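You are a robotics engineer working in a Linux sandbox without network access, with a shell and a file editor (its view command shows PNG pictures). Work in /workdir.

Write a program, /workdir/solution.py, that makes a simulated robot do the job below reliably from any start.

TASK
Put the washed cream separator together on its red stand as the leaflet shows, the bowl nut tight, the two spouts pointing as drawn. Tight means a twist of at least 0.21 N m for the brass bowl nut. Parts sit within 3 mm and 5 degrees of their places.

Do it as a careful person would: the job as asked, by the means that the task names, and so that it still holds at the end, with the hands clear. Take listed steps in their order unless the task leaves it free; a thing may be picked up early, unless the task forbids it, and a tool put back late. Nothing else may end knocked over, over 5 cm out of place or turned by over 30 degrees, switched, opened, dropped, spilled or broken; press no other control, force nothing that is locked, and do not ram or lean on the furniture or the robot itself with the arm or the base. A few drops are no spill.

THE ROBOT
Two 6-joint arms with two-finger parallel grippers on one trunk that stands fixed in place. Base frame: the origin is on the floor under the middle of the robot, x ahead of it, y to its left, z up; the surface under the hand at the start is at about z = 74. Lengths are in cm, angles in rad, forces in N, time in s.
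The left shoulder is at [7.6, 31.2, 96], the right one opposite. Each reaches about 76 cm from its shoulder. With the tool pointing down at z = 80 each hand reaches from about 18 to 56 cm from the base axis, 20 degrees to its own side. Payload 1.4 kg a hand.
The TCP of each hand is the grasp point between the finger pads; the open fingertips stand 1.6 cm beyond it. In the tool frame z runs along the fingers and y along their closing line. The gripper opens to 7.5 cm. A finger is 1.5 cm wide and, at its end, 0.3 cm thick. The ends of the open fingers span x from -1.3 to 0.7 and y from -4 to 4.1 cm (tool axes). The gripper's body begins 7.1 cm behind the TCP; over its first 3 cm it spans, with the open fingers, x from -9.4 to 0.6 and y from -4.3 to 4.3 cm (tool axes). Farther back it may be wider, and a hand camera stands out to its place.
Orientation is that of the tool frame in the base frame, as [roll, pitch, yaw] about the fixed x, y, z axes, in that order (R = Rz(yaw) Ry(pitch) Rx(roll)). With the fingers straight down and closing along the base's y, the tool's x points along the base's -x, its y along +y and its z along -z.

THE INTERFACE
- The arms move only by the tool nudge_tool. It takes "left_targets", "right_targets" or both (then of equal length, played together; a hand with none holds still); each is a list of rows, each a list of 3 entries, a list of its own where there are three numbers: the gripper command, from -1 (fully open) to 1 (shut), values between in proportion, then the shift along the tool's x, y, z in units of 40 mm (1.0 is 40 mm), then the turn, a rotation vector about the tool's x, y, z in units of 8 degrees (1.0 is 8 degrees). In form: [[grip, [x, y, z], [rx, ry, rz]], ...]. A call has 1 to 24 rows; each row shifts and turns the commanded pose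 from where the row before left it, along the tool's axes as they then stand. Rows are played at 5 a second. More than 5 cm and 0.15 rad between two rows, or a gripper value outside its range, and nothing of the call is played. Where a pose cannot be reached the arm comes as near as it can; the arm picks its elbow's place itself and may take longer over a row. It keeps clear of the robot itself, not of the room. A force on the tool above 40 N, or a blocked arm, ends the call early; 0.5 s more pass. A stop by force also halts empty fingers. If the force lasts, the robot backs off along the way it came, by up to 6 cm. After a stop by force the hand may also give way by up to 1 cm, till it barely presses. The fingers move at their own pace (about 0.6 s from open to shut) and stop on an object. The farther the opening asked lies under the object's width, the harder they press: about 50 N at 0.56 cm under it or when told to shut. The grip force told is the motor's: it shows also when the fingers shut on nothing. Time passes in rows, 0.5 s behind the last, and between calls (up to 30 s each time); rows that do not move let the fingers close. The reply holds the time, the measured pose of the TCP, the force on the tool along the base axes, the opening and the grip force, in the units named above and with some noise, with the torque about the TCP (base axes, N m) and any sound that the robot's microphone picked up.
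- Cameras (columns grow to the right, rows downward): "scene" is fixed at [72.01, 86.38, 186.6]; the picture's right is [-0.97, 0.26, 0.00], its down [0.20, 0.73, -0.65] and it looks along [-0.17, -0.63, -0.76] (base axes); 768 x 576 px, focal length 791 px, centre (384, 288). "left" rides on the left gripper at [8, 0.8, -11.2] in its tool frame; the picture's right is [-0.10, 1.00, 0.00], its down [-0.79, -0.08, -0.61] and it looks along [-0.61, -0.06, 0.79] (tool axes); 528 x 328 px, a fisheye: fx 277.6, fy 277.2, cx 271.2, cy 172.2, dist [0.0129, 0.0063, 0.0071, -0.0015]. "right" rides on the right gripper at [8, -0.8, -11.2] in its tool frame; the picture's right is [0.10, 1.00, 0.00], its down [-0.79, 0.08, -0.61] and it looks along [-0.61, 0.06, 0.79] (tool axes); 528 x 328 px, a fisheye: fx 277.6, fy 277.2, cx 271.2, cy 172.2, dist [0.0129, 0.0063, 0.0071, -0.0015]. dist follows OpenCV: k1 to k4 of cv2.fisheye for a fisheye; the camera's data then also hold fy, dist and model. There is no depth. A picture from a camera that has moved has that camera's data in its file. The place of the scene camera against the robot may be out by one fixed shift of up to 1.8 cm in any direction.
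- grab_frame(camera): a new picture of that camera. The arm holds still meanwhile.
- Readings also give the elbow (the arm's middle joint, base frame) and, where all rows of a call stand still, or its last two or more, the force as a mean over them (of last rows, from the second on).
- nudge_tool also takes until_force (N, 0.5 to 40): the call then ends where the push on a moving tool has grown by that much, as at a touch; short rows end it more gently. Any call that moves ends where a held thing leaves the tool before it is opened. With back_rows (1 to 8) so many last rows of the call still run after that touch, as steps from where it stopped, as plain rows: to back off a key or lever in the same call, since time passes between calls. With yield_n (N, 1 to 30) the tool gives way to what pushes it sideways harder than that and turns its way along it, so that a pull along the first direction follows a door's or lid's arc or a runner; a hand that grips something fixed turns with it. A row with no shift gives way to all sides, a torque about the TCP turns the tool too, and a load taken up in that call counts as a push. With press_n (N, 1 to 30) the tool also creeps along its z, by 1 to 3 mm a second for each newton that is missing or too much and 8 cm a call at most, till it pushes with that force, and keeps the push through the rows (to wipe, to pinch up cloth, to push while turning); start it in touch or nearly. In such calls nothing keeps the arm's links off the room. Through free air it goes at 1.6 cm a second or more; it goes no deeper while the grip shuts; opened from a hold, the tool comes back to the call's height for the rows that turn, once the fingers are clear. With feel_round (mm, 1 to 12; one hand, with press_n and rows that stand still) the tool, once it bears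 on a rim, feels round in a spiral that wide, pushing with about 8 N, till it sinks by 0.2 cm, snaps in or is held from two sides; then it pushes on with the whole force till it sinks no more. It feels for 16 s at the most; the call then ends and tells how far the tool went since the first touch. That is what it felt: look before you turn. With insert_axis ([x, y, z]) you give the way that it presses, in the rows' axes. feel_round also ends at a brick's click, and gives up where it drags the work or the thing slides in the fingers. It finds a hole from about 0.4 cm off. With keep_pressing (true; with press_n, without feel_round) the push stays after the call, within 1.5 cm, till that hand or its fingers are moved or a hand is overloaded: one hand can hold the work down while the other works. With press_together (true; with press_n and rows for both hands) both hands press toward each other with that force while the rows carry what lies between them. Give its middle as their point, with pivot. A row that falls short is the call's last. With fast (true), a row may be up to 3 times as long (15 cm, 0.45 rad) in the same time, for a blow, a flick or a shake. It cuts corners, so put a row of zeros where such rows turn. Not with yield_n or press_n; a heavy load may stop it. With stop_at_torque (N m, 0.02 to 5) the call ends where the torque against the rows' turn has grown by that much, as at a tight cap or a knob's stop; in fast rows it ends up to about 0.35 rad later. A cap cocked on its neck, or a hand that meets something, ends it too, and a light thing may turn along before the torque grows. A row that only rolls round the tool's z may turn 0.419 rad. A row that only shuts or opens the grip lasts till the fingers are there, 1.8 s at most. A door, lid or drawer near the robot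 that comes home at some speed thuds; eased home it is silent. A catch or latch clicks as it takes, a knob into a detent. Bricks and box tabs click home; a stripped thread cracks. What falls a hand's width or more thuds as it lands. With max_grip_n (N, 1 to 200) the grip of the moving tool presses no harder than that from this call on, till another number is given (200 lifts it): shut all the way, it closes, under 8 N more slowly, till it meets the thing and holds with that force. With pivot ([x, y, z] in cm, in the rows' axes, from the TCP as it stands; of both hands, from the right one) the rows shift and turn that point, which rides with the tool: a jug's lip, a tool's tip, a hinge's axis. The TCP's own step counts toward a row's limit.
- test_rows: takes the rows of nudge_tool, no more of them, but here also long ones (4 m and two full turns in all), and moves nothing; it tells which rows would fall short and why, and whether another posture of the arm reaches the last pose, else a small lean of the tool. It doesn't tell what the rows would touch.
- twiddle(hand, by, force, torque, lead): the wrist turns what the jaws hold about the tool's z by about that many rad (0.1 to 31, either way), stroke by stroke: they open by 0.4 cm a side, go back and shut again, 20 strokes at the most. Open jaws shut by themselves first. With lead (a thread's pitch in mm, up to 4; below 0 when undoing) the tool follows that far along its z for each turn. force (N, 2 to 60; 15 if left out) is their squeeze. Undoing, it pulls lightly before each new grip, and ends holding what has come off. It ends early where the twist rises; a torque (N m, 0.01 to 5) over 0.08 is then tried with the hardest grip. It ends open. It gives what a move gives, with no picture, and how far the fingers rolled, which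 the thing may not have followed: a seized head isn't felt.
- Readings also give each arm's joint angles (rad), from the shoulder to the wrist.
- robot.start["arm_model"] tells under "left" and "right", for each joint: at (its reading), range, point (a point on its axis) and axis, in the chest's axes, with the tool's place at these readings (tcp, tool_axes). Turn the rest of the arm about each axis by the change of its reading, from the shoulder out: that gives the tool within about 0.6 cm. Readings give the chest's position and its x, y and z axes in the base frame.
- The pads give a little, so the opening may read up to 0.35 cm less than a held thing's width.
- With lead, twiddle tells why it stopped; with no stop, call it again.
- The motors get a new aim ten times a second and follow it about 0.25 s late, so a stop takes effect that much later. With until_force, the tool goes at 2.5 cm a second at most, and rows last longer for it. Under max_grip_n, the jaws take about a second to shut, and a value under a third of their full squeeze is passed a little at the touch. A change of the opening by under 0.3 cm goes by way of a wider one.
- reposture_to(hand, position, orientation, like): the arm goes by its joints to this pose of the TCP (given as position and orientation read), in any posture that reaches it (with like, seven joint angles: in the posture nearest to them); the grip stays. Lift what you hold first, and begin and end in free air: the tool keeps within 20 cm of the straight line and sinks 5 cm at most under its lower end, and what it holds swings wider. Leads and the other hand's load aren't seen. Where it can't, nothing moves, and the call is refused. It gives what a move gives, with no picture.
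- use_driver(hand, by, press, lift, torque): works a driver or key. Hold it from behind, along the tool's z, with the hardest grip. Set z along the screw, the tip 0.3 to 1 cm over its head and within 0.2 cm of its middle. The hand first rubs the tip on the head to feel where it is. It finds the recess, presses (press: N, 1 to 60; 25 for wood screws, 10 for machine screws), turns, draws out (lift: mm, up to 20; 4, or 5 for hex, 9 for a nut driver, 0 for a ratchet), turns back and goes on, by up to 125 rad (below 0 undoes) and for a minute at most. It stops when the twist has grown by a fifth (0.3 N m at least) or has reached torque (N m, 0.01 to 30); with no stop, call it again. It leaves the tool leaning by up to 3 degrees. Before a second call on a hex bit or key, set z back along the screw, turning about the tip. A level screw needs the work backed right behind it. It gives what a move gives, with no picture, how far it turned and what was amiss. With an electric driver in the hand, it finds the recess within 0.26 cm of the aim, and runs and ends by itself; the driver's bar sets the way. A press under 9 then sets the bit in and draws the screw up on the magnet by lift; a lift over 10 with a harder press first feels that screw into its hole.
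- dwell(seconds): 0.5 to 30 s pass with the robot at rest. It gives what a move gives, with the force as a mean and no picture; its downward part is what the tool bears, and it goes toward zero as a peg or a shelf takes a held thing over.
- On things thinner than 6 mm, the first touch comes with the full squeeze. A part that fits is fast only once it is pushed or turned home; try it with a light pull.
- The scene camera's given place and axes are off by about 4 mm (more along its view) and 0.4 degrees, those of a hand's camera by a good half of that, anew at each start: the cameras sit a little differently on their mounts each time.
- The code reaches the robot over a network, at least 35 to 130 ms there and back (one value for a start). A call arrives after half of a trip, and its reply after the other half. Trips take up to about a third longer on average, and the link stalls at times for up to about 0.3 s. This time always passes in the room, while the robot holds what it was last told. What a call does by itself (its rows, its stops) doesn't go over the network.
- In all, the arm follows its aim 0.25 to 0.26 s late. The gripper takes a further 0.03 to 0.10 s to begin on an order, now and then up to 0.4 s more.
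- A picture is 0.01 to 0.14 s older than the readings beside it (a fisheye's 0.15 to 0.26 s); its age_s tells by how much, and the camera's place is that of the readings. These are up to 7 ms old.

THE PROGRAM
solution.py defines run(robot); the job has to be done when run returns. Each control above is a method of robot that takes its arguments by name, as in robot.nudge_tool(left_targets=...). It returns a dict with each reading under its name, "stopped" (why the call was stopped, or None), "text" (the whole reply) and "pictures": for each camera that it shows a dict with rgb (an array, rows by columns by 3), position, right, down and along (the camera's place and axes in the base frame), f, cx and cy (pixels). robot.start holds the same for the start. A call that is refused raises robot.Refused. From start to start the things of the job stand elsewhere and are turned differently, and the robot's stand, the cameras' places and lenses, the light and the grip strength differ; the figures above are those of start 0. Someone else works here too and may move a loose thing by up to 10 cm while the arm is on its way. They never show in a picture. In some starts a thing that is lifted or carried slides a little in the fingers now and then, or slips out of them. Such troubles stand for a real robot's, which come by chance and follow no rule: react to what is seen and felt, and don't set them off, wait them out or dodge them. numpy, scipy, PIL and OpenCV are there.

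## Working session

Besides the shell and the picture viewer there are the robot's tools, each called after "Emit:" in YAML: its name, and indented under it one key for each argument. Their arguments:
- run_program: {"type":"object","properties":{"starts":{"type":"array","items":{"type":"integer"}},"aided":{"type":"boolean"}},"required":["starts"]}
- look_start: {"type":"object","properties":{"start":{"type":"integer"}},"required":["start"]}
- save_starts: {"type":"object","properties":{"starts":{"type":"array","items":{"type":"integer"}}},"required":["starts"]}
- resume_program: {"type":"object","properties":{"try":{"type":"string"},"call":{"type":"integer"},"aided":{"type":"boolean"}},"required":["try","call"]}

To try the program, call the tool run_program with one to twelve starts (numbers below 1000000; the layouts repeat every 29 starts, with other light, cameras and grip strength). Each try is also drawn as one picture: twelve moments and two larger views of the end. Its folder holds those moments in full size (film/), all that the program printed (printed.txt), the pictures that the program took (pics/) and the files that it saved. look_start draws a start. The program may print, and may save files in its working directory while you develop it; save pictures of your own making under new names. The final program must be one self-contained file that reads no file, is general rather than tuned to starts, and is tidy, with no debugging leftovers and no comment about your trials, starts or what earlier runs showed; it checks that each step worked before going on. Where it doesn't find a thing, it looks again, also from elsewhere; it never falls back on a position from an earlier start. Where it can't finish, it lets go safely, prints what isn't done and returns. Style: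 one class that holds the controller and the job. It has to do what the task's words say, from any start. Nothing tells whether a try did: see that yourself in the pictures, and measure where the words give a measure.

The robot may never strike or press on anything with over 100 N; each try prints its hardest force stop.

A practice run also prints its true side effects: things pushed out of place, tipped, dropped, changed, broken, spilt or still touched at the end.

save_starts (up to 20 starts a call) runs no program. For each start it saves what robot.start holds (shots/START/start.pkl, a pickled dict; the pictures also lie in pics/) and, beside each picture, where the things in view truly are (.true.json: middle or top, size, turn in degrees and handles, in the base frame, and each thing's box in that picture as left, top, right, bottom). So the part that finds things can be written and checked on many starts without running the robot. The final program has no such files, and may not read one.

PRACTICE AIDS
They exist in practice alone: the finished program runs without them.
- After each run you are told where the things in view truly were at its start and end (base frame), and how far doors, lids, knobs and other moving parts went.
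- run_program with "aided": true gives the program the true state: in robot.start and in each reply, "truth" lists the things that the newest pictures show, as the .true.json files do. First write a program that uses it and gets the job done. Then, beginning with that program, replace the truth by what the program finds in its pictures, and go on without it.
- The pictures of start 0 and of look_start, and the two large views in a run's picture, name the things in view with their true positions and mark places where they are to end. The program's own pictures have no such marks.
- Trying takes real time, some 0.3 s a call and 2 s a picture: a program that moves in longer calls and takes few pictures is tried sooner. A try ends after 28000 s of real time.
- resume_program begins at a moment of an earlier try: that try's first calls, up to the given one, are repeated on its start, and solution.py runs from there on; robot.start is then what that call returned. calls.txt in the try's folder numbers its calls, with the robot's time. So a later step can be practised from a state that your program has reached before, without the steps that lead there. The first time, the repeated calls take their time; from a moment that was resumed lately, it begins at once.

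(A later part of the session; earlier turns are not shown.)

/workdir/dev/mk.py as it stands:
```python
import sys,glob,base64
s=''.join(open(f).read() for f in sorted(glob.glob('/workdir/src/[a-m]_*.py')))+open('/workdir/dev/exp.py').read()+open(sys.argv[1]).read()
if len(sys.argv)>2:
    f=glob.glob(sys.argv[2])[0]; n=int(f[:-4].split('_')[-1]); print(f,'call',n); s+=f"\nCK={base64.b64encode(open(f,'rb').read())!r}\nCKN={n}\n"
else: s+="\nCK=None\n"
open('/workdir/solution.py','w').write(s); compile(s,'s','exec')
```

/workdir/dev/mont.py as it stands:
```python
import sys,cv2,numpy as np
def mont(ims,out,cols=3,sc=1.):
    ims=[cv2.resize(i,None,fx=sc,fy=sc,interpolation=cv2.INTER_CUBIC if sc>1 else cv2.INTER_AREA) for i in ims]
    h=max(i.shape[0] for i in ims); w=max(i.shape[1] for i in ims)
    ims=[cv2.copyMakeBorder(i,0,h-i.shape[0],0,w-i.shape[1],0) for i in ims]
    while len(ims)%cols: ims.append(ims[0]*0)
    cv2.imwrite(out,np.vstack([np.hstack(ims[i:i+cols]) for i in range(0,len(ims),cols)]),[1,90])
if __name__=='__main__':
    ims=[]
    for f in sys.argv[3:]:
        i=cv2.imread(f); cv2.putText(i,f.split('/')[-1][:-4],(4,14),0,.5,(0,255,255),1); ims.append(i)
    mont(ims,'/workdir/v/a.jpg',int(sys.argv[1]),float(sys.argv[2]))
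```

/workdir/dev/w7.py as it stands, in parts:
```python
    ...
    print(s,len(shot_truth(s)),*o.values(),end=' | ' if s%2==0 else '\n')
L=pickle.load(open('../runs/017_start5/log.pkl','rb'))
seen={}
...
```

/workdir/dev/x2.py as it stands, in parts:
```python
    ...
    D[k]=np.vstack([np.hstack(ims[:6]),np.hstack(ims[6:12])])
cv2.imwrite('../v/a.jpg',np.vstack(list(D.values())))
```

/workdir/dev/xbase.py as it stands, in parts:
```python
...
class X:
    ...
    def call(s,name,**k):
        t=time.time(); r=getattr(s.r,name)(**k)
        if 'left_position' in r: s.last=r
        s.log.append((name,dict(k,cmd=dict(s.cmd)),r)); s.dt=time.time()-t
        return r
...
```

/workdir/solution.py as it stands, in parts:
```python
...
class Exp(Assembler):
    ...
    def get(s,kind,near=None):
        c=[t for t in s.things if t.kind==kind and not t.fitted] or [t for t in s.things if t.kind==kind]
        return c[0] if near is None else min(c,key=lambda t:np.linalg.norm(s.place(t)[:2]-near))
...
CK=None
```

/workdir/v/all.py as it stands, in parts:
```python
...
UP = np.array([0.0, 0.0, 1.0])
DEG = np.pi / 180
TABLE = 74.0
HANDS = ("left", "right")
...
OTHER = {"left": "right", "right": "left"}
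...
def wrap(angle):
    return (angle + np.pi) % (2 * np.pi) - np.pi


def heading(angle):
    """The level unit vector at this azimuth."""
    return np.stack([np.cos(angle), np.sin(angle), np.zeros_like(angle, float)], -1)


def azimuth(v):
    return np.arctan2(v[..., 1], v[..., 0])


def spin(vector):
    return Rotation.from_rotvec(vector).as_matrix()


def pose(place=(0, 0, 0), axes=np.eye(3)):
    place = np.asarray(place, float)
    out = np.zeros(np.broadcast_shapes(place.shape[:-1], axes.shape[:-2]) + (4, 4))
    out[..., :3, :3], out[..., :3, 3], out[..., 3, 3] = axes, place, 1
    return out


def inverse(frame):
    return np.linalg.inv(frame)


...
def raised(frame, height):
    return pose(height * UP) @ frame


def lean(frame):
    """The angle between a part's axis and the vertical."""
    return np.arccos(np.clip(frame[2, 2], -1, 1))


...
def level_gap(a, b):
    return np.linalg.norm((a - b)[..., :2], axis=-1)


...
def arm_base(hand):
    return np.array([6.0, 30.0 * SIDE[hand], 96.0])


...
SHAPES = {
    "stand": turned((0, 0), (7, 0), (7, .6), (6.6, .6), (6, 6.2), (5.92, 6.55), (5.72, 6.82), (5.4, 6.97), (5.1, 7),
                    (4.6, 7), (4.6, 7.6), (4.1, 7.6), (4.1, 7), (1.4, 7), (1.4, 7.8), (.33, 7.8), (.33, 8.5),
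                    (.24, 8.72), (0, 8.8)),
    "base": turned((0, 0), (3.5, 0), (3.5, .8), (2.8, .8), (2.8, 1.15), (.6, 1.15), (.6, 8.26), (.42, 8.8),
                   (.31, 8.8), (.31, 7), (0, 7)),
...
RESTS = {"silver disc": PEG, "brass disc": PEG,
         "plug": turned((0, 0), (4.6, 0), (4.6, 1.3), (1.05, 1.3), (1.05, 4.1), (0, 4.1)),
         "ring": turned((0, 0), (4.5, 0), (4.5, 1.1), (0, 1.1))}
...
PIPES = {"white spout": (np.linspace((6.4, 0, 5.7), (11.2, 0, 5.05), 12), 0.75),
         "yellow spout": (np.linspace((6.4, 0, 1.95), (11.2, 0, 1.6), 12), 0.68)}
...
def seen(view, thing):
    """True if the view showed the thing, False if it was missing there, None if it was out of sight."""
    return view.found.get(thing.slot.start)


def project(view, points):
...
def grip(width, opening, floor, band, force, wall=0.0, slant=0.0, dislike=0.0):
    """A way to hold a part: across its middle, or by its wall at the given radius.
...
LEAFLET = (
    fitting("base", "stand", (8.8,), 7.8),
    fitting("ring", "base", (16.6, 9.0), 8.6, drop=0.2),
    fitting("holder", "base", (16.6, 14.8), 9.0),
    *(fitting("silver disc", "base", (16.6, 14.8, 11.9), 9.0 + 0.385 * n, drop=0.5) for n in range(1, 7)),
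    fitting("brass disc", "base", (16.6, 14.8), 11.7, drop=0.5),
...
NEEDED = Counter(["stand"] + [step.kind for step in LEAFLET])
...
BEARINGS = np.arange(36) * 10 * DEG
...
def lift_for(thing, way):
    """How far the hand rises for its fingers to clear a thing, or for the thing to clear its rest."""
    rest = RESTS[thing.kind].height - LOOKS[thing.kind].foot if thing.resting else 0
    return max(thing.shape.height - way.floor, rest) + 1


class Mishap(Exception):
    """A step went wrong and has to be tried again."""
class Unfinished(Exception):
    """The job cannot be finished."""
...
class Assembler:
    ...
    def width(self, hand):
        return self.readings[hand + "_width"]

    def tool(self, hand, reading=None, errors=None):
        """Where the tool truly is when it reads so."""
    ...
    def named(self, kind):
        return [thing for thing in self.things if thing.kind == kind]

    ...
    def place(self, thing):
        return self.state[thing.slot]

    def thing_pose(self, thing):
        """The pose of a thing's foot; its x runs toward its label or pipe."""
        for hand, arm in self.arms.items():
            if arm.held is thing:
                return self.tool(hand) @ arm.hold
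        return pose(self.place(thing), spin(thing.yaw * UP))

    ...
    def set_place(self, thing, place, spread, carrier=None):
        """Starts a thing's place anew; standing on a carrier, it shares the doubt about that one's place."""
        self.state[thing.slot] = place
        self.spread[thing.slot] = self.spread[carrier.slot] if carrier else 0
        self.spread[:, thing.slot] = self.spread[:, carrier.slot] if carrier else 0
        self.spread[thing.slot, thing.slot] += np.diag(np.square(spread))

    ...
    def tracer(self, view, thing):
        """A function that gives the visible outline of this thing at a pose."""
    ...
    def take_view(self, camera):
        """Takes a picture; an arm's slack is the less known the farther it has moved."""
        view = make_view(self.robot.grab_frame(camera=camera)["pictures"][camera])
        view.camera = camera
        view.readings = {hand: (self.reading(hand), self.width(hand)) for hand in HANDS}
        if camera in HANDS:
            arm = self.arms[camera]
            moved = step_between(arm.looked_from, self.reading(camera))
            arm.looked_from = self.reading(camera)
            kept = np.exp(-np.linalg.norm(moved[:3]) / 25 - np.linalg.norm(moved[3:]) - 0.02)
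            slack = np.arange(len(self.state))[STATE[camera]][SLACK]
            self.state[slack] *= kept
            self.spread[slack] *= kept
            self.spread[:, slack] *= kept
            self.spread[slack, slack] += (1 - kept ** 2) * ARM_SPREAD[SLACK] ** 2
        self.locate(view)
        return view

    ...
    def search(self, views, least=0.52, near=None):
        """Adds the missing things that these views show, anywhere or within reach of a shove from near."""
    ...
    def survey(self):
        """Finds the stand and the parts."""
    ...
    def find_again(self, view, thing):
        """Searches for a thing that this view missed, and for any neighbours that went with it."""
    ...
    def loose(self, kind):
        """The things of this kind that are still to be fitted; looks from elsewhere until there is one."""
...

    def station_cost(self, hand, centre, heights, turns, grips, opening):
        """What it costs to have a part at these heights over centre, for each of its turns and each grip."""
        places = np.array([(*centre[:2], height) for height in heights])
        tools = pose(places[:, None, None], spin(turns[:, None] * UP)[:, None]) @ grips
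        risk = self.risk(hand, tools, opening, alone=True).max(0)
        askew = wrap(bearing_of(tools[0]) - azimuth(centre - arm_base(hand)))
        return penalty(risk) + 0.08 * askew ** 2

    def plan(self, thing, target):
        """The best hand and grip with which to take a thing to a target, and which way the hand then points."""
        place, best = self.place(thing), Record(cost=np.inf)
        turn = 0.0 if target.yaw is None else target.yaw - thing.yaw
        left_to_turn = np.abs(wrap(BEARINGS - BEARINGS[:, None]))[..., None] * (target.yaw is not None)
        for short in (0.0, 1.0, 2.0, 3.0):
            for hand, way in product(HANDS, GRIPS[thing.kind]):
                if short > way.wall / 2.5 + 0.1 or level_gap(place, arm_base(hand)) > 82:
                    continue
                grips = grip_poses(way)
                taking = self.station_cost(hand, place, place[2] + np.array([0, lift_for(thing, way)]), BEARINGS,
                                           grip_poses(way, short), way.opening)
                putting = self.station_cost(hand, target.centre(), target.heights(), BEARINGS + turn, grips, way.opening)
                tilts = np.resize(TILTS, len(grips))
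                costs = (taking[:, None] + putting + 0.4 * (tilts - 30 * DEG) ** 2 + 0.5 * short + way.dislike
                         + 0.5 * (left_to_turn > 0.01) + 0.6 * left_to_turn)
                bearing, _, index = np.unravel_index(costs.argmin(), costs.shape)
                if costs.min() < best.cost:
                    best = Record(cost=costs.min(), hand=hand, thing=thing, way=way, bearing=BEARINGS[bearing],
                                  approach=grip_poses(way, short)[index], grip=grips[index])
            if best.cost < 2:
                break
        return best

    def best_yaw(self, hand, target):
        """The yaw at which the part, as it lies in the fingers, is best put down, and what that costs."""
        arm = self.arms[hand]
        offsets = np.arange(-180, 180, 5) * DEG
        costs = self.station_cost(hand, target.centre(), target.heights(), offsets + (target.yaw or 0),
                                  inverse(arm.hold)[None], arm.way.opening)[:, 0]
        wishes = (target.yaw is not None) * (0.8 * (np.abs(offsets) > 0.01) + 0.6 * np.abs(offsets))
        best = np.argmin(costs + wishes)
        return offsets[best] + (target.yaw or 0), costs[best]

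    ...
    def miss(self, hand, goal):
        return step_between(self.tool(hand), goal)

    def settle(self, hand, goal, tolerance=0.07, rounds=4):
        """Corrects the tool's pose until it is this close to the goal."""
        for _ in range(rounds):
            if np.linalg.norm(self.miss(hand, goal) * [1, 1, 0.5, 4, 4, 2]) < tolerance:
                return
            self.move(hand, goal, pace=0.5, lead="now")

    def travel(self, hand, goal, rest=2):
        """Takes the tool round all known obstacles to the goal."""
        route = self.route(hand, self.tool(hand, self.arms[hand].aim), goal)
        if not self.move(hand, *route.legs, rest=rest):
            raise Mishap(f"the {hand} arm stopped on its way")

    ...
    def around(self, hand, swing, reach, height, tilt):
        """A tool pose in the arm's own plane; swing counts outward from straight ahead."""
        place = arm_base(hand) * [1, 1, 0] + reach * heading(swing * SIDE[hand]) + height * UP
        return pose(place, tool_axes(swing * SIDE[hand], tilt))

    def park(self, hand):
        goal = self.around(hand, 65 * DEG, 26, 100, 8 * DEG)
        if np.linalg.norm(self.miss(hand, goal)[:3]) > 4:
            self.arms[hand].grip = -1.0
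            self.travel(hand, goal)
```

```bash
cd /workdir; python - <<'E'
p='/workdir/src/e_plan.py'; s=open(p).read()
s=s.replace("target.centre(), target.heights(), BEARINGS + turn, grips, way.opening)","self.centre(target), target.heights, BEARINGS + turn, grips,\n                                            way.opening)")
s=s.replace("target.centre(), target.heights(), offsets","self.centre(target), target.heights, offsets")
s=s.replace('''    def station_cost(''','''    def target(self, step, spot=None):
        """Where a step's part is to go: onto its carrier, or for the time being onto a spot of the table."""
        stand = self.named("stand")[0]
        target = Record(**vars(step), carrier=self.named(step.onto)[0], spot=spot,
                        yaw=None if step.turn is None else stand.yaw + step.turn)
        if spot is not None:
            target.carrier, target.gates, target.seat, target.drop = None, (1.0,), 0.0, max(0.1, step.drop)
        target.heights = TABLE + np.array([target.seat + target.drop, target.gates[0] + 2])
        return target

    def centre(self, target):
        return self.place(target.carrier) if target.carrier else target.spot

    def station_cost(''')
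open(p,'w').write(s)
E
cat > src/g_job.py <<'E'

    # ------------------------------------------------------------ picking up and putting down

    def pick(self, plan):
        """Takes a part as planned and lifts it clear."""
        hand, thing, way, arm = plan.hand, plan.thing, plan.way, self.arms[plan.hand]

        def grasp(height=0.0):
            return pose(self.place(thing) + height * UP, spin(plan.bearing * UP)) @ plan.approach

        self.park(OTHER[hand])
        arm.grip = 1 - way.opening / 3.75
        clear = thing.shape.height - way.floor
        for _ in range(3):
            self.travel(hand, grasp(clear + 2), rest=3)
            view = self.look(hand)
            if not seen(view, thing):
                self.find_again(view, thing)
                raise Mishap(f"the {thing.kind} is not where it was")
            if np.linalg.norm(self.miss(hand, grasp(clear + 2))[:3]) < 1.2:
                break
        self.move(hand, grasp(clear + 0.4), pace=0.8, lead="now")
        self.settle(hand, grasp(clear + 0.4), tolerance=0.15)
        if not self.move(hand, grasp(), pace=0.6, lead="now", until_force=16):
            self.move(hand, grasp(clear + 2), pace=1)
            raise Mishap(f"the hand met something on its way to the {thing.kind}")
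        self.settle(hand, grasp(), tolerance=0.12, rounds=2)
        self.shut(hand, way.force)
        if abs(self.width(hand) - way.width) > 0.5:
            self.open_to(hand, way.opening)
            self.move(hand, grasp(clear + 2), pace=1)
            raise Mishap(f"the fingers missed the {thing.kind}")
        lift = lift_for(thing, way) if thing.resting else 2.0
        if thing.resting:
            self.rests.append((RESTS[thing.kind], np.r_[self.place(thing)[:2], TABLE]))
        arm.held, arm.way, thing.resting, thing.fitted = thing, way, False, False
        arm.hold = inverse(plan.grip) @ pose(axes=spin((thing.yaw - plan.bearing) * UP))
        thing.yaw_doubt += 8 * DEG
        self.move(hand, raised(self.tool(hand), lift), pace=0.8, rest=3, lead="now")
        self.check_hold(hand)

    def check_hold(self, hand):
        view, arm = self.look(hand), self.arms[hand]
        if not seen(view, arm.held) or self.width(hand) < arm.way.width - 1:
            raise Mishap(f"the {arm.held.kind} is not in the fingers")
        return view

    def put(self, hand, target):
        """Lowers the held part onto its target, passing each narrow place with care, and lets go."""
        arm, yaw = self.arms[hand], self.best_yaw(hand, target)[0]

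        def goal(height):
            return pose([*self.centre(target)[:2], TABLE + height], spin(yaw * UP)) @ inverse(arm.hold)

        self.travel(hand, goal(target.gates[0] + 2), rest=3)
        self.check_hold(hand)
        for gate in target.gates:
            self.move(hand, goal(gate + 0.5), pace=0.5, rest=3, lead="now", until_force=18)
            if gate == target.gates[0]:
                self.check_hold(hand)
            self.settle(hand, goal(gate + 0.35))
        self.move(hand, goal(target.seat + target.drop + 0.3), pace=0.4, lead="now", until_force=18)
        self.move(hand, goal(target.seat + target.drop), pace=0.3, rest=3, lead="now", until_force=18)
        self.check_hold(hand)
        self.let_go(hand, target)

    def let_go(self, hand, target):
        arm = self.arms[hand]
        thing, frame = arm.held, self.thing_pose(arm.held)
        self.open_to(hand, arm.way.opening)
        arm.held, thing.yaw, thing.yaw_doubt = None, azimuth(frame[:3, 0]), thing.yaw_doubt + 2 * DEG
        self.set_place(thing, [*self.centre(target)[:2], TABLE + target.seat], (0.1, 0.1, 0.3), target.carrier)
        thing.fitted = target.carrier is not None
        top = max(TABLE + target.gates[0], self.place(thing)[2] + thing.shape.height)
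        self.move(hand, raised(self.tool(hand), top + 1.5 - frame[2, 3] - arm.way.floor), pace=1, rest=3, lead="now")
        return self.look(hand)

    # ------------------------------------------------------------ the job

    def fit(self, step):
        """Carries out one step of the leaflet."""
        for _ in range(4):
            try:
                target = self.target(step)
                things = sorted(self.loose(step.kind), key=lambda t: min(level_gap(self.place(t), arm_base(h)) for h in HANDS))
                plan = self.plan(things[0], target)
                self.pick(plan)
                self.put(plan.hand, target)
                return
            except Mishap as mishap:
                print(mishap)
                if any(arm.held for arm in self.arms.values()):
                    break
        raise Unfinished(step.kind)
E
cat > dev/exp.py <<'E'

import pickle, time, base64, os, sys, traceback
np.set_printoptions(suppress=True,linewidth=220,precision=2)
NAMES={'bowl base':'base','black sealing ring':'ring','disc holder':'holder','bowl hood':'hood','white milk spout':'white spout','yellow cream spout':'yellow spout','blue float chamber':'chamber','orange float':'float','milk tank':'tank','brass bowl nut':'nut','black tank stopper':'plug'}
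def truth_list(T):
    out=[]
    for t in (T['things'] if isinstance(T,dict) else T):
        p=np.array(t['centre'][:2]+t['foot_top_z'][:1]); a=np.radians(t['yaw'])
        if 'spout' in t['name']: p-=2.85*heading(a)
        out.append((NAMES.get(t['name'],t['name']),p,a,t))
    return out
TR=open('trace.txt','w',buffering=1)
def T(*a): print(*a,file=TR)
def f2(v,n=2): return '('+' '.join(f'{x:.{n}f}' for x in np.ravel(v))+')'
class Rec:
    def __init__(s,r): s.r=r; s.start=r.start; s.log=[('start',{},r.start,None)]; s.Refused=r.Refused; s.A=None; s.n0=0; s.truth=[]
    def __getattr__(s,n):
        def f(**k):
            snap=s.A.snap() if n=='grab_frame' and s.A else None
            r=getattr(s.r,n)(**k); s.log.append((n,k,r,snap))
            if n=='grab_frame': s.truth=truth_list(r.get('truth',[]))
            return r
        return f
def _slim(o):
    return Record(**{k:v for k,v in vars(o).items() if k!='shape'})
class P_(pickle.Pickler):
    def persistent_id(s,o):
        if isinstance(o,Record) and hasattr(o,'gaps'):
            for k,v in SHAPES.items():
                if v is o: return ('S',k)
            for k,v in RESTS.items():
                if v is o: return ('R',k)
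class U_(pickle.Unpickler):
    def persistent_load(s,i): return (SHAPES if i[0]=='S' else RESTS)[i[1]]
def unsnap(b,robot=None,cls=None):
    import io; cls=cls or Exp; A=cls.__new__(cls); A.__dict__.update(U_(io.BytesIO(b)).load()); A.robot=robot; return A
class Exp(Assembler):
    def snap(s):
        import io; b=io.BytesIO(); P_(b).dump({k:v for k,v in s.__dict__.items() if k not in('robot','readings')}|{'readings':{k:v for k,v in s.readings.items() if k!='pictures'}}); return b.getvalue()
    def n(s): return s.robot.n0+len(s.robot.log)-1
    def ckpt(s,tag): open(f'ck_{tag}_{s.n()}.pkl','wb').write(s.snap()); T('CK',tag,s.n())
    def true_of(s,t):
        p=s.thing_pose(t)[:3,3]; c=[x for x in s.robot.truth if x[0]==t.kind]
        return min(c,key=lambda x:np.linalg.norm(x[1]-p)) if c else None
    def versus(s,t):
        F=s.thing_pose(t); x=s.true_of(t); o=f'{t.kind}{f2(F[:3,3])}'
        if lean(F)>.001: o+=f' lean{lean(F)/DEG:.1f}'
        if t.kind in('stand',*PIPES): o+=f' yaw{azimuth(F[:3,0])/DEG:.1f}±{t.yaw_doubt/DEG:.1f}'
        if x: o+=f' TRUE{f2(x[1]-F[:3,3])} tilt{x[3]["tilt"]}'+(f' yaw{x[3]["yaw"]}' if t.kind in PIPES else '')
        return o
    def note(s,h): 
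        r=s.readings; return f"F{f2(r[h+'_wrist_force'],0)} Tz{r[h+'_ft_torque'][2]} w{r[h+'_width']} g{r[h+'_grip_force']} "+' '.join(l[:130] for l in r['text'].split('\n') if not l.startswith(('left_','right_','chest','time','left j','right j','stops so','truth')))
    def move(s,h,*legs,**k):
        ok=super().move(h,*legs,**k); g=legs[-1] if legs[-1].ndim==2 else legs[-1][-1]; e=s.miss(h,g)
        T(s.n(),' ',h[0],sys._getframe(1).f_code.co_name,f2(g[:3,3],1),'miss',f2(e[:3]),f2(e[3:]/DEG,1),s.note(h)); return ok
    def shut(s,h,f): super().shut(h,f); T(s.n(),' ',h[0],'shut',s.note(h))
    def open_to(s,h,w): super().open_to(h,w); T(s.n(),' ',h[0],'open',s.note(h))
    def route(s,h,a,b):
        t=time.time(); r=super().route(h,a,b); T('    route risk %.2f legs %d top %.0f %.1fs'%(r.risk,len(r.legs),max(l[:,2,3].max() for l in r.legs),time.time()-t)); return r
    def plan(s,t,target):
        t0=time.time(); p=super().plan(t,target)
        if p.cost<1e9: T('PLAN',t.kind,p.hand,'cost %.2f tilt %.0f askew %.0f floor %.1f'%(p.cost,np.arccos(-p.grip[2,2])/DEG,wrap(p.bearing-azimuth(s.place(t)-arm_base(p.hand)))/DEG,p.way.floor),f2(p.approach[:3,3],1),'%.1fs'%(time.time()-t0))
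        return p
    def pick(s,p): s.focus=p.thing; super().pick(p)
    def look(s,c):
        t0=time.time(); v=super().look(c); sc=lambda t:('%.2f'%v.fits[t.slot.start].score if v.fits.get(t.slot.start) else '-')
        f=getattr(s,'focus',None)
        T(s.n(),'LOOK',c,'ok',sum(x is True for x in v.found.values()),'lost',[t.kind+sc(t) for t in s.things if seen(v,t) is False],*([seen(v,f),sc(f),s.versus(f)] if f else []))
        return v
def run(robot):
    R=Rec(robot)
    if CK:
        A=unsnap(base64.b64decode(CK),R); R.n0=CKN; A.readings=robot.start
    else: A=Exp(R)
    R.A=A; t0=time.time()
    try: job(A)
    except Exception: e=traceback.format_exc(); T(e); print(e[-400:])
    finally: pickle.dump(R.log,open('log.pkl','wb')); print('calls',A.n(),'real %.0f'%(time.time()-t0),'cpu %.0f'%time.process_time())
E
cat > dev/k1.py <<'E'
def job(A):
    A.survey(); A.ckpt('survey'); tr=[]
    for n,k,r,_ in A.robot.log:
        if n in('grab_frame','start'): tr+=truth_list(r.get('truth',[]))
    A.robot.truth=tr; bad=[]
    for t in A.things:
        T(A.versus(t)); x=A.true_of(t)
        if x and (np.linalg.norm(x[1]-A.place(t))>.6 or t.kind in PIPES and abs(wrap(x[2]-t.yaw))>3*DEG): bad.append(A.versus(t))
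    print('missing',dict(NEEDED-Counter(t.kind for t in A.things)),'bad',bad,A.versus(A.named('stand')[0]))
E
cat > dev/lib.py <<'E'
import pickle,json,glob,sys,time,os
sys.path.insert(0,'/workdir/dev')
from mont import mont
_s=''.join(open(f).read() for f in sorted(glob.glob('/workdir/src/[a-m]_*.py')))+open('/workdir/dev/exp.py').read().replace("open('trace.txt','w',buffering=1)","sys.stdout")
open('/workdir/v/all.py','w').write(_s)
exec(compile(_s,'/workdir/v/all.py','exec'))
def shot_truth(s):
    out=[]
    for f in glob.glob(f'/workdir/shots/{s}/pics/*.true.json'):
        for t in truth_list(json.load(open(f))['things']):
            if not any(o[0]==t[0] and np.linalg.norm(o[1]-t[1])<1 for o in out): out.append(t[:3])
    return out
def overlay(A,view,sc=2,gam=.7,things=None):
    im=cv2.resize((255*(view.rgb[...,::-1]/255.)**gam).astype(np.uint8),None,fx=sc,fy=sc,interpolation=cv2.INTER_CUBIC)
    for t in things or A.things:
        P,_=A.tracer(view,t)(A.thing_pose(t))
        for u in np.round((project(view,P)+.5)*sc-.5).astype(int): im[u[1],u[0]]=(255,0,255)
    return im
def rundir(run): return glob.glob(f'/workdir/runs/{run}' if '_' in run else f'/workdir/runs/{run}*')[0]
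_L={}
def getlog(run):
    if run not in _L: _L[run]=pickle.load(open(rundir(run)+'/log.pkl','rb'))
    return _L[run]
class Fake:
    n0=0; log=[0]; truth=[]
    def __init__(s,r): s.r=r; s.truth=truth_list(r.get('truth',[]))
    def grab_frame(s,camera): return s.r
def at_view(run,i,cls=None):
    n,k,r,snap=getlog(run)[i]; return unsnap(snap,Fake(r),cls or Assembler),k['camera']
def replay_views(run):
    for i,(n,k,r,snap) in enumerate(getlog(run)):
        if n=='grab_frame' and snap: yield (i,*at_view(run,i))
def bright(im,g=.6): return (255*(im[...,::-1]/255.)**g).astype(np.uint8)
E
cat > dev/ov.py <<'E'
from lib import *
# ov.py run cols scale call...   (overlay after look; negative call = raw)
ims=[]
for i in map(int,sys.argv[4:]):
    A,c=at_view(sys.argv[1],abs(i)); v=A.look(c); sc=float(sys.argv[3])
    im=overlay(A,v,sc) if i>0 else cv2.resize(bright(v.rgb,.7),None,fx=sc,fy=sc,interpolation=cv2.INTER_CUBIC)
    cv2.putText(im,str(abs(i)),(4,16),0,.6,(0,255,255),1); ims.append(im)
mont(ims,'/workdir/v/a.jpg',int(sys.argv[2]))
E
cat > dev/p1.py <<'E'
from lib import *
# offline smoke test: search on start pictures, then plan
s=int(sys.argv[1]); S=pickle.load(open(f'../shots/{s}/start.pkl','rb'))
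R=Fake(S); R.start=S; A=Exp(R); R.truth=[(*t,{'tilt':0,'yaw':round(t[2]/DEG)}) for t in shot_truth(s)]
t0=time.time(); v=A.look('scene'); A.search([v],least=.68); print(time.time()-t0,len(A.things))
V=[A.look('left'),A.look('right'),A.look('scene')]; print(time.time()-t0); A.search(V); print(time.time()-t0)
for t in A.things: print(A.versus(t))
A.route('left',A.tool('left'),A.around('left',65*DEG,26,100,8*DEG))
A.plan(A.named('base')[0],A.target(LEAFLET[0]))
E
cd dev; python p1.py 5
```

```text
0 LOOK scene ok 0 lost []
13.232063055038452 14
0 LOOK left ok 12 lost []
0 LOOK right ok 11 lost []
0 LOOK scene ok 14 lost []
16.29814910888672
24.85764741897583
stand(47.99 2.99 73.98) yaw177.5±0.7
chamber(62.75 -13.51 74.00) TRUE(-0.15 -0.09 -0.00) tilt0
white spout(54.78 25.27 74.00) yaw89.0±0.4 TRUE(0.07 -0.12 -0.00) tilt0 yaw89
float(53.04 -26.21 74.01) TRUE(-0.14 -0.09 -0.01) tilt0
brass disc(30.60 24.15 76.79) TRUE(0.10 -0.05 0.01) tilt0
silver disc(30.38 32.60 76.81) TRUE(0.12 -0.10 -0.01) tilt0
silver disc(30.18 41.00 76.81) TRUE(0.22 -0.10 -0.01) tilt0
silver disc(38.58 41.20 76.81) TRUE(0.22 -0.10 -0.01) tilt0
silver disc(30.79 15.70 76.80) TRUE(0.11 -0.00 -0.00) tilt0
silver disc(38.99 24.35 76.80) TRUE(0.11 -0.05 -0.00) tilt0
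silver disc(38.79 32.79 76.80) TRUE(0.11 -0.09 -0.00) tilt0
holder(32.81 -5.91 74.01) TRUE(-0.01 0.11 -0.01) tilt0
ring(31.80 5.69 75.40) TRUE(0.00 0.11 0.00) tilt0
nut(35.53 -13.04 74.00)
yellow spout(35.51 -33.27 74.00) yaw11.6±0.7 TRUE(-0.21 0.18 -0.00) tilt0 yaw10
tank(70.26 -33.34 74.00) TRUE(-0.26 0.04 -0.00) tilt0
base(48.31 -12.93 74.00) TRUE(-0.11 0.13 -0.00) tilt0
hood(60.60 5.55 74.00) TRUE(-0.00 -0.15 0.00) tilt0
plug(39.15 15.92 75.68)
    route risk 1.09 legs 2 top 103 1.9s
PLAN base right cost 0.00 tilt 30 askew -2 floor 5.6 (-0.7 0.0 7.2) 1.3s
```

```bash
cd /workdir/dev; python mk.py k1.py
```

```text
(no output)
```

Emit:
run_program:
  starts: [0,6,10,12,18,26]
  aided: true

```text
start 0: the program ran to its end; ended at 63 s after 18 calls; force stops 0; side effects: none; picture: runs/019_start0/film.png
truly, at the start (base frame, cm): bowl base middle [60.8, -3.6, 78.4], turned -39.0 degrees; black sealing ring middle [37.8, 6.0, 75.6], turned -128.0 degrees; disc holder middle [23.9, -1.3, 76.3], turned -116.0 degrees; silver disc middle [62.1, 31.7, 77.7], turned -137.0 degrees; silver disc middle [55.9, 26.0, 77.7], turned -137.0 degrees; silver disc middle [43.7, 14.5, 77.7], turned -137.0 degrees; silver disc middle [67.8, 25.6, 77.7], turned -137.0 degrees; silver disc middle [61.7, 19.8, 77.7], turned -137.0 degrees; silver disc middle [55.6, 14.1, 77.7], turned -137.0 degrees; brass disc middle [49.8, 20.2, 78.2], turned -137.0 degrees; bowl hood middle [66.2, -15.8, 77.0], turned -55.0 degrees; white milk spout middle [76.1, 5.9, 77.3], turned 99.0 degrees; yellow cream spout middle [27.4, -15.3, 76.0], turned 51.0 degrees; blue float chamber middle [51.4, -24.9, 75.8], turned 50.0 degrees; orange float middle [34.2, -36.3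, 75.0], turned 149.0 degrees; milk tank middle [38.1, -53.7, 78.2], turned -45.0 degrees
truly, at the end (base frame, cm): bowl base middle [60.8, -3.6, 78.4], turned -39.0 degrees; black sealing ring middle [37.8, 6.0, 75.6], turned -128.0 degrees; disc holder middle [23.9, -1.3, 76.3], turned -116.0 degrees; silver disc middle [62.1, 31.7, 77.7], turned -137.0 degrees; silver disc middle [55.9, 26.0, 77.7], turned -137.0 degrees; silver disc middle [43.7, 14.5, 77.7], turned -137.0 degrees; silver disc middle [67.8, 25.6, 77.7], turned -137.0 degrees; silver disc middle [61.7, 19.8, 77.7], turned -137.0 degrees; silver disc middle [55.6, 14.1, 77.7], turned -137.0 degrees; brass disc middle [49.8, 20.2, 78.2], turned -137.0 degrees; bowl hood middle [66.2, -15.8, 77.0], turned -55.0 degrees; white milk spout middle [76.1, 5.9, 77.3], turned 99.0 degrees; yellow cream spout middle [27.4, -15.3, 76.0], turned 51.0 degrees; blue float chamber middle [51.4, -24.9, 75.8], turned 50.0 degrees; orange float middle [34.2, -36.3, 75.0], turned 149.0 degrees; milk tank middle [38.1, -53.7, 78.2], turned -45.0 degrees
solution.py", line 433, in sample
    return cv2.remap(image, pixels.astype(np.float32), None, cv2.INTER_LINEAR, borderMode=cv2.BORDER_REPLICATE)
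           ~~~~~~~~~^^^^^^^^^^^^^^^^^^^^^^^^^^^^^^^^^^^^^^^^^^^^^^^^^^^^^^^^^^^^^^^^^^^^^^^^^^^^^^^^^^^^^^^^^^^
cv2.error: OpenCV(4.12.0) /io/opencv/modules/imgproc/src/imgwarp.cpp:1703: error: (-215:Assertion failed) !_map1.empty() in function 'remap'


calls 18 real 96 cpu 32

start 6: the program ran to its end; ended at 58 s after 18 calls; force stops 0; side effects: none; picture: runs/019_start6/film.png
truly, at the start (base frame, cm): bowl base middle [62.3, 21.7, 78.4], turned 35.0 degrees; black sealing ring middle [44.6, 10.0, 75.6], turned -116.0 degrees; disc holder middle [59.3, -6.2, 76.3], turned -177.0 degrees; silver disc middle [42.3, 45.6, 77.7], turned -90.0 degrees; silver disc middle [42.3, 37.2, 77.7], turned -90.0 degrees; silver disc middle [42.3, 20.4, 77.7], turned -90.0 degrees; silver disc middle [50.7, 45.6, 77.7], turned -90.0 degrees; silver disc middle [50.7, 37.2, 77.7], turned -90.0 degrees; silver disc middle [50.7, 28.8, 77.7], turned -90.0 degrees; brass disc middle [42.3, 28.8, 78.2], turned -90.0 degrees; bowl hood middle [76.4, 23.5, 77.0], turned 4.0 degrees; white milk spout middle [64.5, 39.2, 77.3], turned -91.0 degrees; yellow cream spout middle [45.3, -31.5, 76.0], turned 110.0 degrees; blue float chamber middle [73.6, 2.4, 75.8], turned -180.0 degrees; orange float middle [42.6, -13.7, 75.0], turned 62.0 degrees; milk tank middle [67.4, -23.3, 78.2], turned -67.0 degrees
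truly, at the end (base frame, cm): bowl base middle [62.3, 21.7, 78.4], turned 35.0 degrees; black sealing ring middle [44.6, 10.0, 75.6], turned -116.0 degrees; disc holder middle [59.3, -6.2, 76.3], turned -177.0 degrees; silver disc middle [42.3, 45.6, 77.7], turned -90.0 degrees; silver disc middle [42.3, 37.2, 77.7], turned -90.0 degrees; silver disc middle [42.3, 20.4, 77.7], turned -90.0 degrees; silver disc middle [50.7, 45.6, 77.7], turned -90.0 degrees; silver disc middle [50.7, 37.2, 77.7], turned -90.0 degrees; silver disc middle [50.7, 28.8, 77.7], turned -90.0 degrees; brass disc middle [42.3, 28.8, 78.2], turned -90.0 degrees; bowl hood middle [76.4, 23.5, 77.0], turned 4.0 degrees; white milk spout middle [64.5, 39.2, 77.3], turned -91.0 degrees; yellow cream spout middle [45.3, -31.5, 76.0], turned 110.0 degrees; blue float chamber middle [73.6, 2.4, 75.8], turned -180.0 degrees; orange float middle [42.6, -13.7, 75.0], turned 62.0 degrees; milk tank middle [67.4, -23.3, 78.2], turned -67.0 degrees
missing {'silver disc': 1} bad ['base(52.04 38.29 74.00) TRUE(10.26 -16.59 0.00) tilt0', 'hood(42.12 37.04 74.00) TRUE(34.28 -13.54 0.00) tilt0', 'silver disc(69.65 -48.06 76.80) TRUE(-27.35 68.46 0.00) tilt0'] stand(57.80 8.09 73.99) yaw-179.7±0.4
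calls 18 real 122 cpu 52

start 10: the program ran to its end; ended at 62 s after 18 calls; force stops 0; side effects: none; picture: runs/019_start10/film.png
truly, at the start (base frame, cm): bowl base middle [58.2, 27.7, 78.4], turned 12.0 degrees; black sealing ring middle [39.9, 8.1, 75.6], turned -95.0 degrees; disc holder middle [62.9, 5.2, 76.3], turned -164.0 degrees; silver disc middle [40.2, 45.6, 77.7], turned -98.0 degrees; silver disc middle [39.0, 37.3, 77.7], turned -98.0 degrees; silver disc middle [36.7, 20.7, 77.7], turned -98.0 degrees; silver disc middle [48.5, 44.5, 77.7], turned -98.0 degrees; silver disc middle [47.4, 36.2, 77.7], turned -98.0 degrees; silver disc middle [46.2, 27.8, 77.7], turned -98.0 degrees; brass disc middle [37.9, 29.0, 78.2], turned -98.0 degrees; bowl hood middle [68.4, 24.4, 77.0], turned 81.0 degrees; white milk spout middle [64.0, 41.9, 77.3], turned -20.0 degrees; yellow cream spout middle [40.9, -30.8, 76.0], turned 124.0 degrees; blue float chamber middle [58.0, -6.6, 75.8], turned -85.0 degrees; orange float middle [71.9, 3.7, 75.0], turned 49.0 degrees; milk tank middle [72.0, -28.5, 78.2], turned -1.0 degrees
truly, at the end (base frame, cm): bowl base middle [58.2, 27.7, 78.4], turned 12.0 degrees; black sealing ring middle [39.9, 8.1, 75.6], turned -95.0 degrees; disc holder middle [62.9, 5.2, 76.3], turned -164.0 degrees; silver disc middle [40.2, 45.6, 77.7], turned -98.0 degrees; silver disc middle [39.0, 37.3, 77.7], turned -98.0 degrees; silver disc middle [36.7, 20.7, 77.7], turned -98.0 degrees; silver disc middle [48.5, 44.5, 77.7], turned -98.0 degrees; silver disc middle [47.4, 36.2, 77.7], turned -98.0 degrees; silver disc middle [46.2, 27.8, 77.7], turned -98.0 degrees; brass disc middle [37.9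, 29.0, 78.2], turned -98.0 degrees; bowl hood middle [68.4, 24.4, 77.0], turned 81.0 degrees; white milk spout middle [64.0, 41.9, 77.3], turned -20.0 degrees; yellow cream spout middle [40.9, -30.8, 76.0], turned 124.0 degrees; blue float chamber middle [58.0, -6.6, 75.8], turned -85.0 degrees; orange float middle [71.9, 3.7, 75.0], turned 49.0 degrees; milk tank middle [72.0, -28.5, 78.2], turned -1.0 degrees
solution.py", line 433, in sample
    return cv2.remap(image, pixels.astype(np.float32), None, cv2.INTER_LINEAR, borderMode=cv2.BORDER_REPLICATE)
           ~~~~~~~~~^^^^^^^^^^^^^^^^^^^^^^^^^^^^^^^^^^^^^^^^^^^^^^^^^^^^^^^^^^^^^^^^^^^^^^^^^^^^^^^^^^^^^^^^^^^
cv2.error: OpenCV(4.12.0) /io/opencv/modules/imgproc/src/imgwarp.cpp:1703: error: (-215:Assertion failed) !_map1.empty() in function 'remap'


calls 18 real 92 cpu 37

start 12: the program ran to its end; ended at 67 s after 19 calls; force stops 0; side effects: none; picture: runs/019_start12/film.png
truly, at the start (base frame, cm): bowl base middle [62.4, 24.4, 78.4], turned 68.0 degrees; black sealing ring middle [43.7, 10.0, 75.6], turned -81.0 degrees; disc holder middle [40.2, -7.8, 76.3], turned -114.0 degrees; silver disc middle [43.3, 45.6, 77.7], turned -92.0 degrees; silver disc middle [42.9, 37.2, 77.7], turned -92.0 degrees; silver disc middle [42.3, 20.4, 77.7], turned -92.0 degrees; silver disc middle [51.7, 45.3, 77.7], turned -92.0 degrees; silver disc middle [51.3, 36.9, 77.7], turned -92.0 degrees; silver disc middle [51.0, 28.5, 77.7], turned -92.0 degrees; brass disc middle [42.6, 28.8, 78.2], turned -92.0 degrees; bowl hood middle [73.4, 17.6, 77.0], turned 158.0 degrees; white milk spout middle [79.7, 37.9, 77.3], turned -146.0 degrees; yellow cream spout middle [44.9, -26.1, 76.0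], turned 51.0 degrees; blue float chamber middle [65.6, -7.4, 75.8], turned 121.0 degrees; orange float middle [51.8, -5.7, 75.0], turned -59.0 degrees; milk tank middle [71.5, -25.5, 78.2], turned -90.0 degrees
truly, at the end (base frame, cm): bowl base middle [62.4, 24.4, 78.4], turned 68.0 degrees; black sealing ring middle [43.7, 10.0, 75.6], turned -81.0 degrees; disc holder middle [40.2, -7.8, 76.3], turned -114.0 degrees; silver disc middle [43.3, 45.6, 77.7], turned -92.0 degrees; silver disc middle [42.9, 37.2, 77.7], turned -92.0 degrees; silver disc middle [42.3, 20.4, 77.7], turned -92.0 degrees; silver disc middle [51.7, 45.3, 77.7], turned -92.0 degrees; silver disc middle [51.3, 36.9, 77.7], turned -92.0 degrees; silver disc middle [51.0, 28.5, 77.7], turned -92.0 degrees; brass disc middle [42.6, 28.8, 78.2], turned -92.0 degrees; bowl hood middle [73.4, 17.6, 77.0], turned 158.0 degrees; white milk spout middle [79.7, 37.9, 77.3], turned -146.0 degrees; yellow cream spout middle [44.9, -26.1, 76.0], turned 51.0 degrees; blue float chamber middle [65.6, -7.4, 75.8], turned 121.0 degrees; orange float middle [51.8, -5.7, 75.0], turned -59.0 degrees; milk tank middle [71.5, -25.5, 78.2], turned -90.0 degrees
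missing {} bad [] stand(57.69 8.08 74.00) yaw179.6±0.4
calls 19 real 107 cpu 41

start 18: the program ran to its end; ended at 61 s after 19 calls; force stops 0; side effects: none; picture: runs/019_start18/film.png
truly, at the start (base frame, cm): bowl base middle [57.7, -36.1, 78.4], turned -136.0 degrees; black sealing ring middle [33.3, -29.5, 75.6], turned -128.0 degrees; disc holder middle [54.8, -46.9, 76.3], turned 150.0 degrees; silver disc middle [56.3, 0.1, 77.7], turned -131.0 degrees; silver disc middle [50.8, -6.2, 77.7], turned -131.0 degrees; silver disc middle [39.8, -18.9, 77.7], turned -131.0 degrees; silver disc middle [62.6, -5.4, 77.7], turned -131.0 degrees; silver disc middle [57.1, -11.7, 77.7], turned -131.0 degrees; silver disc middle [51.6, -18.1, 77.7], turned -131.0 degrees; brass disc middle [45.3, -12.6, 78.2], turned -131.0 degrees; bowl hood middle [66.9, -41.1, 77.0], turned -59.0 degrees; white milk spout middle [78.9, -34.4, 77.3], turned 138.0 degrees; yellow cream spout middle [18.1, -49.7, 76.0], turned -52.0 degrees; blue float chamber middle [42.7, -60.3, 75.8], turned -77.0 degrees; orange float middle [27.2, -39.4, 75.0], turned -66.0 degrees; milk tank middle [29.0, -72.1, 78.2], turned -135.0 degrees
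truly, at the end (base frame, cm): bowl base middle [57.7, -36.1, 78.4], turned -136.0 degrees; black sealing ring middle [33.3, -29.5, 75.6], turned -128.0 degrees; disc holder middle [54.8, -46.9, 76.3], turned 150.0 degrees; silver disc middle [56.3, 0.1, 77.7], turned -131.0 degrees; silver disc middle [50.8, -6.2, 77.7], turned -131.0 degrees; silver disc middle [39.8, -18.9, 77.7], turned -131.0 degrees; silver disc middle [62.6, -5.4, 77.7], turned -131.0 degrees; silver disc middle [57.1, -11.7, 77.7], turned -131.0 degrees; silver disc middle [51.6, -18.1, 77.7], turned -131.0 degrees; brass disc middle [45.3, -12.6, 78.2], turned -131.0 degrees; bowl hood middle [66.9, -41.1, 77.0], turned -59.0 degrees; white milk spout middle [78.9, -34.4, 77.3], turned 138.0 degrees; yellow cream spout middle [18.1, -49.7, 76.0], turned -52.0 degrees; blue float chamber middle [42.7, -60.3, 75.8], turned -77.0 degrees; orange float middle [27.2, -39.4, 75.0], turned -66.0 degrees; milk tank middle [29.0, -72.1, 78.2], turned -135.0 degrees
missing {'white spout': 1} bad ['chamber(42.57 -62.65 74.00) TRUE(0.13 2.35 -0.00) tilt0', 'yellow spout(16.35 -49.50 74.00) yaw-53.3±0.5 TRUE(-0.01 2.04 -0.00) tilt0 yaw-52.0', 'float(27.19 -41.57 74.00) TRUE(0.01 2.17 0.00) tilt0', 'brass disc(45.71 -14.77 76.78) TRUE(-0.41 2.17 0.02) tilt0', 'silver disc(40.17 -21.01 76.80) TRUE(-0.37 2.11 -0.00) tilt0', 'silver disc(57.55 -14.05 76.81) TRUE(-0.45 2.35 -0.01) tilt0', 'silver disc(51.29 -8.44 76.79) TRUE(-0.49 2.24 0.01) tilt0', 'ring(33.49 -31.55 75.40) TRUE(-0.19 2.05 0.00) tilt0', 'tank(28.74 -74.37 74.03) TRUE(0.26 2.27 -0.03) tilt0', 'base(58.46 -38.59 73.99) TRUE(-0.76 2.49 0.01) tilt0', 'hood(67.12 -43.71 74.01) TRUE(-0.22 2.61 -0.01) tilt0', 'silver disc(51.98 -20.32 76.80) TRUE(-0.38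 2.22 -0.00) tilt0', 'silver disc(56.78 -2.22 76.83) TRUE(-0.48 2.32 -0.03) tilt0', 'silver disc(12.26 -266.13 76.80) TRUE(27.54 247.23 0.00) tilt0', 'holder(12.76 -89.50 74.00) TRUE(42.04 42.60 -0.00) tilt0'] stand(43.35 -41.14 73.98) yaw134.9±0.5
calls 19 real 151 cpu 73

start 26: the program ran to its end; ended at 59 s after 18 calls; force stops 0; side effects: none; picture: runs/019_start26/film.png
truly, at the start (base frame, cm): bowl base middle [51.7, -46.8, 78.4], turned -5.0 degrees; black sealing ring middle [27.1, -22.3, 75.6], turned -131.0 degrees; disc holder middle [20.4, -28.3, 76.3], turned -143.0 degrees; silver disc middle [53.6, 3.0, 77.7], turned -134.0 degrees; silver disc middle [47.8, -3.1, 77.7], turned -134.0 degrees; silver disc middle [36.2, -15.2, 77.7], turned -134.0 degrees; silver disc middle [59.7, -2.8, 77.7], turned -134.0 degrees; silver disc middle [53.9, -8.9, 77.7], turned -134.0 degrees; silver disc middle [48.1, -14.9, 77.7], turned -134.0 degrees; brass disc middle [42.0, -9.1, 78.2], turned -134.0 degrees; bowl hood middle [60.3, -38.4, 77.0], turned -134.0 degrees; white milk spout middle [65.4, -20.6, 77.3], turned -20.0 degrees; yellow cream spout middle [16.4, -48.0, 76.0], turned -172.0 degrees; blue float chamber middle [37.6, -55.4, 75.8], turned -21.0 degrees; orange float middle [26.0, -36.2, 75.0], turned -38.0 degrees; milk tank middle [28.4, -73.7, 78.2], turned -134.0 degrees
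truly, at the end (base frame, cm): bowl base middle [51.7, -46.8, 78.4], turned -5.0 degrees; black sealing ring middle [27.1, -22.3, 75.6], turned -131.0 degrees; disc holder middle [20.4, -28.3, 76.3], turned -143.0 degrees; silver disc middle [53.6, 3.0, 77.7], turned -134.0 degrees; silver disc middle [47.8, -3.1, 77.7], turned -134.0 degrees; silver disc middle [36.2, -15.2, 77.7], turned -134.0 degrees; silver disc middle [59.7, -2.8, 77.7], turned -134.0 degrees; silver disc middle [53.9, -8.9, 77.7], turned -134.0 degrees; silver disc middle [48.1, -14.9, 77.7], turned -134.0 degrees; brass disc middle [42.0, -9.1, 78.2], turned -134.0 degrees; bowl hood middle [60.3, -38.4, 77.0], turned -134.0 degrees; white milk spout middle [65.4, -20.6, 77.3], turned -20.0 degrees; yellow cream spout middle [16.4, -48.0, 76.0], turned -172.0 degrees; blue float chamber middle [37.6, -55.4, 75.8], turned -21.0 degrees; orange float middle [26.0, -36.2, 75.0], turned -38.0 degrees; milk tank middle [28.4, -73.7, 78.2], turned -134.0 degrees
missing {'holder': 1} bad ['chamber(34.93 -58.82 74.00) TRUE(2.67 3.42 0.00) tilt0', 'yellow spout(16.38 -51.16 74.00) yaw0.0±180.0 TRUE(2.84 3.56 -0.00) tilt0 yaw-172.0', 'white spout(60.06 -22.47 74.00) yaw-19.2±0.5 TRUE(2.66 2.84 -0.00) tilt0 yaw-20.0', 'float(23.29 -39.43 74.00) TRUE(2.71 3.23 0.00) tilt0', 'brass disc(39.27 -12.01 76.79) TRUE(2.73 2.91 0.01) tilt0', 'silver disc(50.84 0.28 76.80) TRUE(2.76 2.72 -0.00) tilt0', 'silver disc(45.07 -5.84 76.80) TRUE(2.73 2.74 -0.00) tilt0', 'silver disc(57.00 -5.45 76.80) TRUE(2.70 2.65 -0.00) tilt0', 'silver disc(51.19 -11.64 76.80) TRUE(2.71 2.74 -0.00) tilt0', 'silver disc(33.47 -18.16 76.80) TRUE(2.73 2.96 -0.00) tilt0', 'silver disc(45.40 -17.78 76.80) TRUE(2.70 2.88 -0.00) tilt0', 'ring(24.31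 -25.37 75.40) TRUE(2.79 3.07 0.00) tilt0', 'tank(25.76 -77.66 73.99) TRUE(2.64 3.96 0.01) tilt0', 'base(49.04 -49.95 73.99) TRUE(2.66 3.15 0.01) tilt0', 'hood(57.71 -41.31 74.00) TRUE(2.59 2.91 0.00) tilt0'] stand(36.87 -38.42 73.99) yaw132.1±0.5
calls 18 real 132 cpu 54
```

```bash
cd /workdir; for s in 6 18 26; do echo == $s; grep -v "^  *route" runs/019_start$s/trace.txt | grep -E "LOOK" | cut -c1-200; done; grep -B8 "in sample" runs/019_start0/trace.txt | cut -c1-150; head -12 runs/019_start26/trace.txt | cut -c1-200
```

```text
== 6
3 LOOK scene ok 0 lost []
5 LOOK left ok 5 lost []
7 LOOK left ok 4 lost []
9 LOOK left ok 5 lost []
12 LOOK right ok 5 lost []
14 LOOK right ok 7 lost []
16 LOOK right ok 6 lost []
18 LOOK scene ok 9 lost []
== 18
4 LOOK scene ok 0 lost []
6 LOOK left ok 1 lost []
8 LOOK left ok 0 lost []
10 LOOK left ok 0 lost []
13 LOOK right ok 7 lost []
15 LOOK right ok 6 lost []
17 LOOK right ok 4 lost []
19 LOOK scene ok 9 lost []
== 26
3 LOOK scene ok 0 lost []
5 LOOK left ok 2 lost []
7 LOOK left ok 1 lost ['brass disc0.27', 'silver disc0.19', 'ring0.22', 'plug0.15']
9 LOOK left ok 2 lost ['silver disc0.14', 'ring0.23']
12 LOOK right ok 5 lost ['white spout0.21', 'brass disc0.15', 'silver disc0.15', 'silver disc0.13', 'silver disc0.20', 'silver disc0.20', 'silver disc0.12']
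14 LOOK right ok 0 lost ['stand0.20', 'white spout0.25', 'brass disc0.13', 'silver disc0.14', 'silver disc0.16', 'silver disc0.21', 'silver disc0.18', 'silver disc0.19', 'silver disc0.19', 'plug0.21']
16 LOOK right ok 0 lost ['white spout0.22', 'brass disc0.17', 'silver disc0.17', 'silver disc0.14', 'silver disc0.20', 'silver disc0.16', 'silver disc0.19', 'silver disc0.19', 'plug0.26']
18 LOOK scene ok 15 lost []
  File "solution.py", line 582, in likely_places
    merits = likeness(view, colours, shape, places)
  File "solution.py", line 563, in likeness
    return edges + 0.4 * (colour_share(view, colours, places, inside) - colour_share(view, colours, places, beside))
                                                                        ~~~~~~~~~~~~^^^^^^^^^^^^^^^^^^^^^^^^^^^^^^^
  File "solution.py", line 548, in colour_share
    return np.concatenate([sample(colours, project(view, part[:, None] + points)).mean(1)
                           ~~~~~~^^^^^^^^^^^^^^^^^^^^^^^^^^^^^^^^^^^^^^^^^^^^^^^^
  File "solution.py", line 433, in sample
    route risk 0.64 legs 2 top 100 3.9s
1   l travel (17.0 53.6 100.0) miss (0.15 0.06 0.02) (-0.2 -0.3 0.5) F(-2 -3 -2) Tz0.0 w7.5 g0.0 
    route risk 0.64 legs 2 top 100 1.7s
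2   r travel (17.0 -53.6 100.0) miss (0.08 -0.11 0.00) (-0.2 -0.0 -0.6) F(-1 2 -1) Tz0.04 w7.51 g0.1 
3 LOOK scene ok 0 lost []
    route risk 0.14 legs 1 top 100 2.0s
4   l travel (31.1 36.7 100.0) miss (0.13 -0.08 -0.01) (-0.1 -0.0 -0.5) F(-4 -1 -2) Tz0.02 w7.5 g0.1 
5 LOOK left ok 2 lost []
    route risk 0.14 legs 2 top 100 0.8s
6   l travel (29.6 19.0 100.0) miss (0.05 0.00 -0.04) (-0.3 -0.2 0.3) F(-0 0 0) Tz-0.01 w7.5 g0.1 
7 LOOK left ok 1 lost ['brass disc0.27', 'silver disc0.19', 'ring0.22', 'plug0.15']
    route risk 0.01 legs 2 top 100 1.6s
```

```bash
cd /workdir/dev; python - <<'E'
from lib import *
ims=[]
for i in (5,7,9,12,14,16):
    A,c=at_view('019_start26',i); v=A.look(c); im=overlay(A,v,1); cv2.putText(im,str(i),(4,16),0,.6,(0,255,255),1); ims.append(im)
A,c=at_view('019_start26',18); v=A.look(c); s=cv2.resize(overlay(A,v,1),None,fx=.57,fy=.57); ims.append(s)
A,c=at_view('019_start18',19); v=A.look(c); s=cv2.resize(overlay(A,v,1),None,fx=.57,fy=.57); ims.append(s)
A,c=at_view('019_start6',18); v=A.look(c); s=cv2.resize(overlay(A,v,1),None,fx=.57,fy=.57); ims.append(s)
mont(ims,'../v/a.jpg',3)
E
```

```text
(no output)
```

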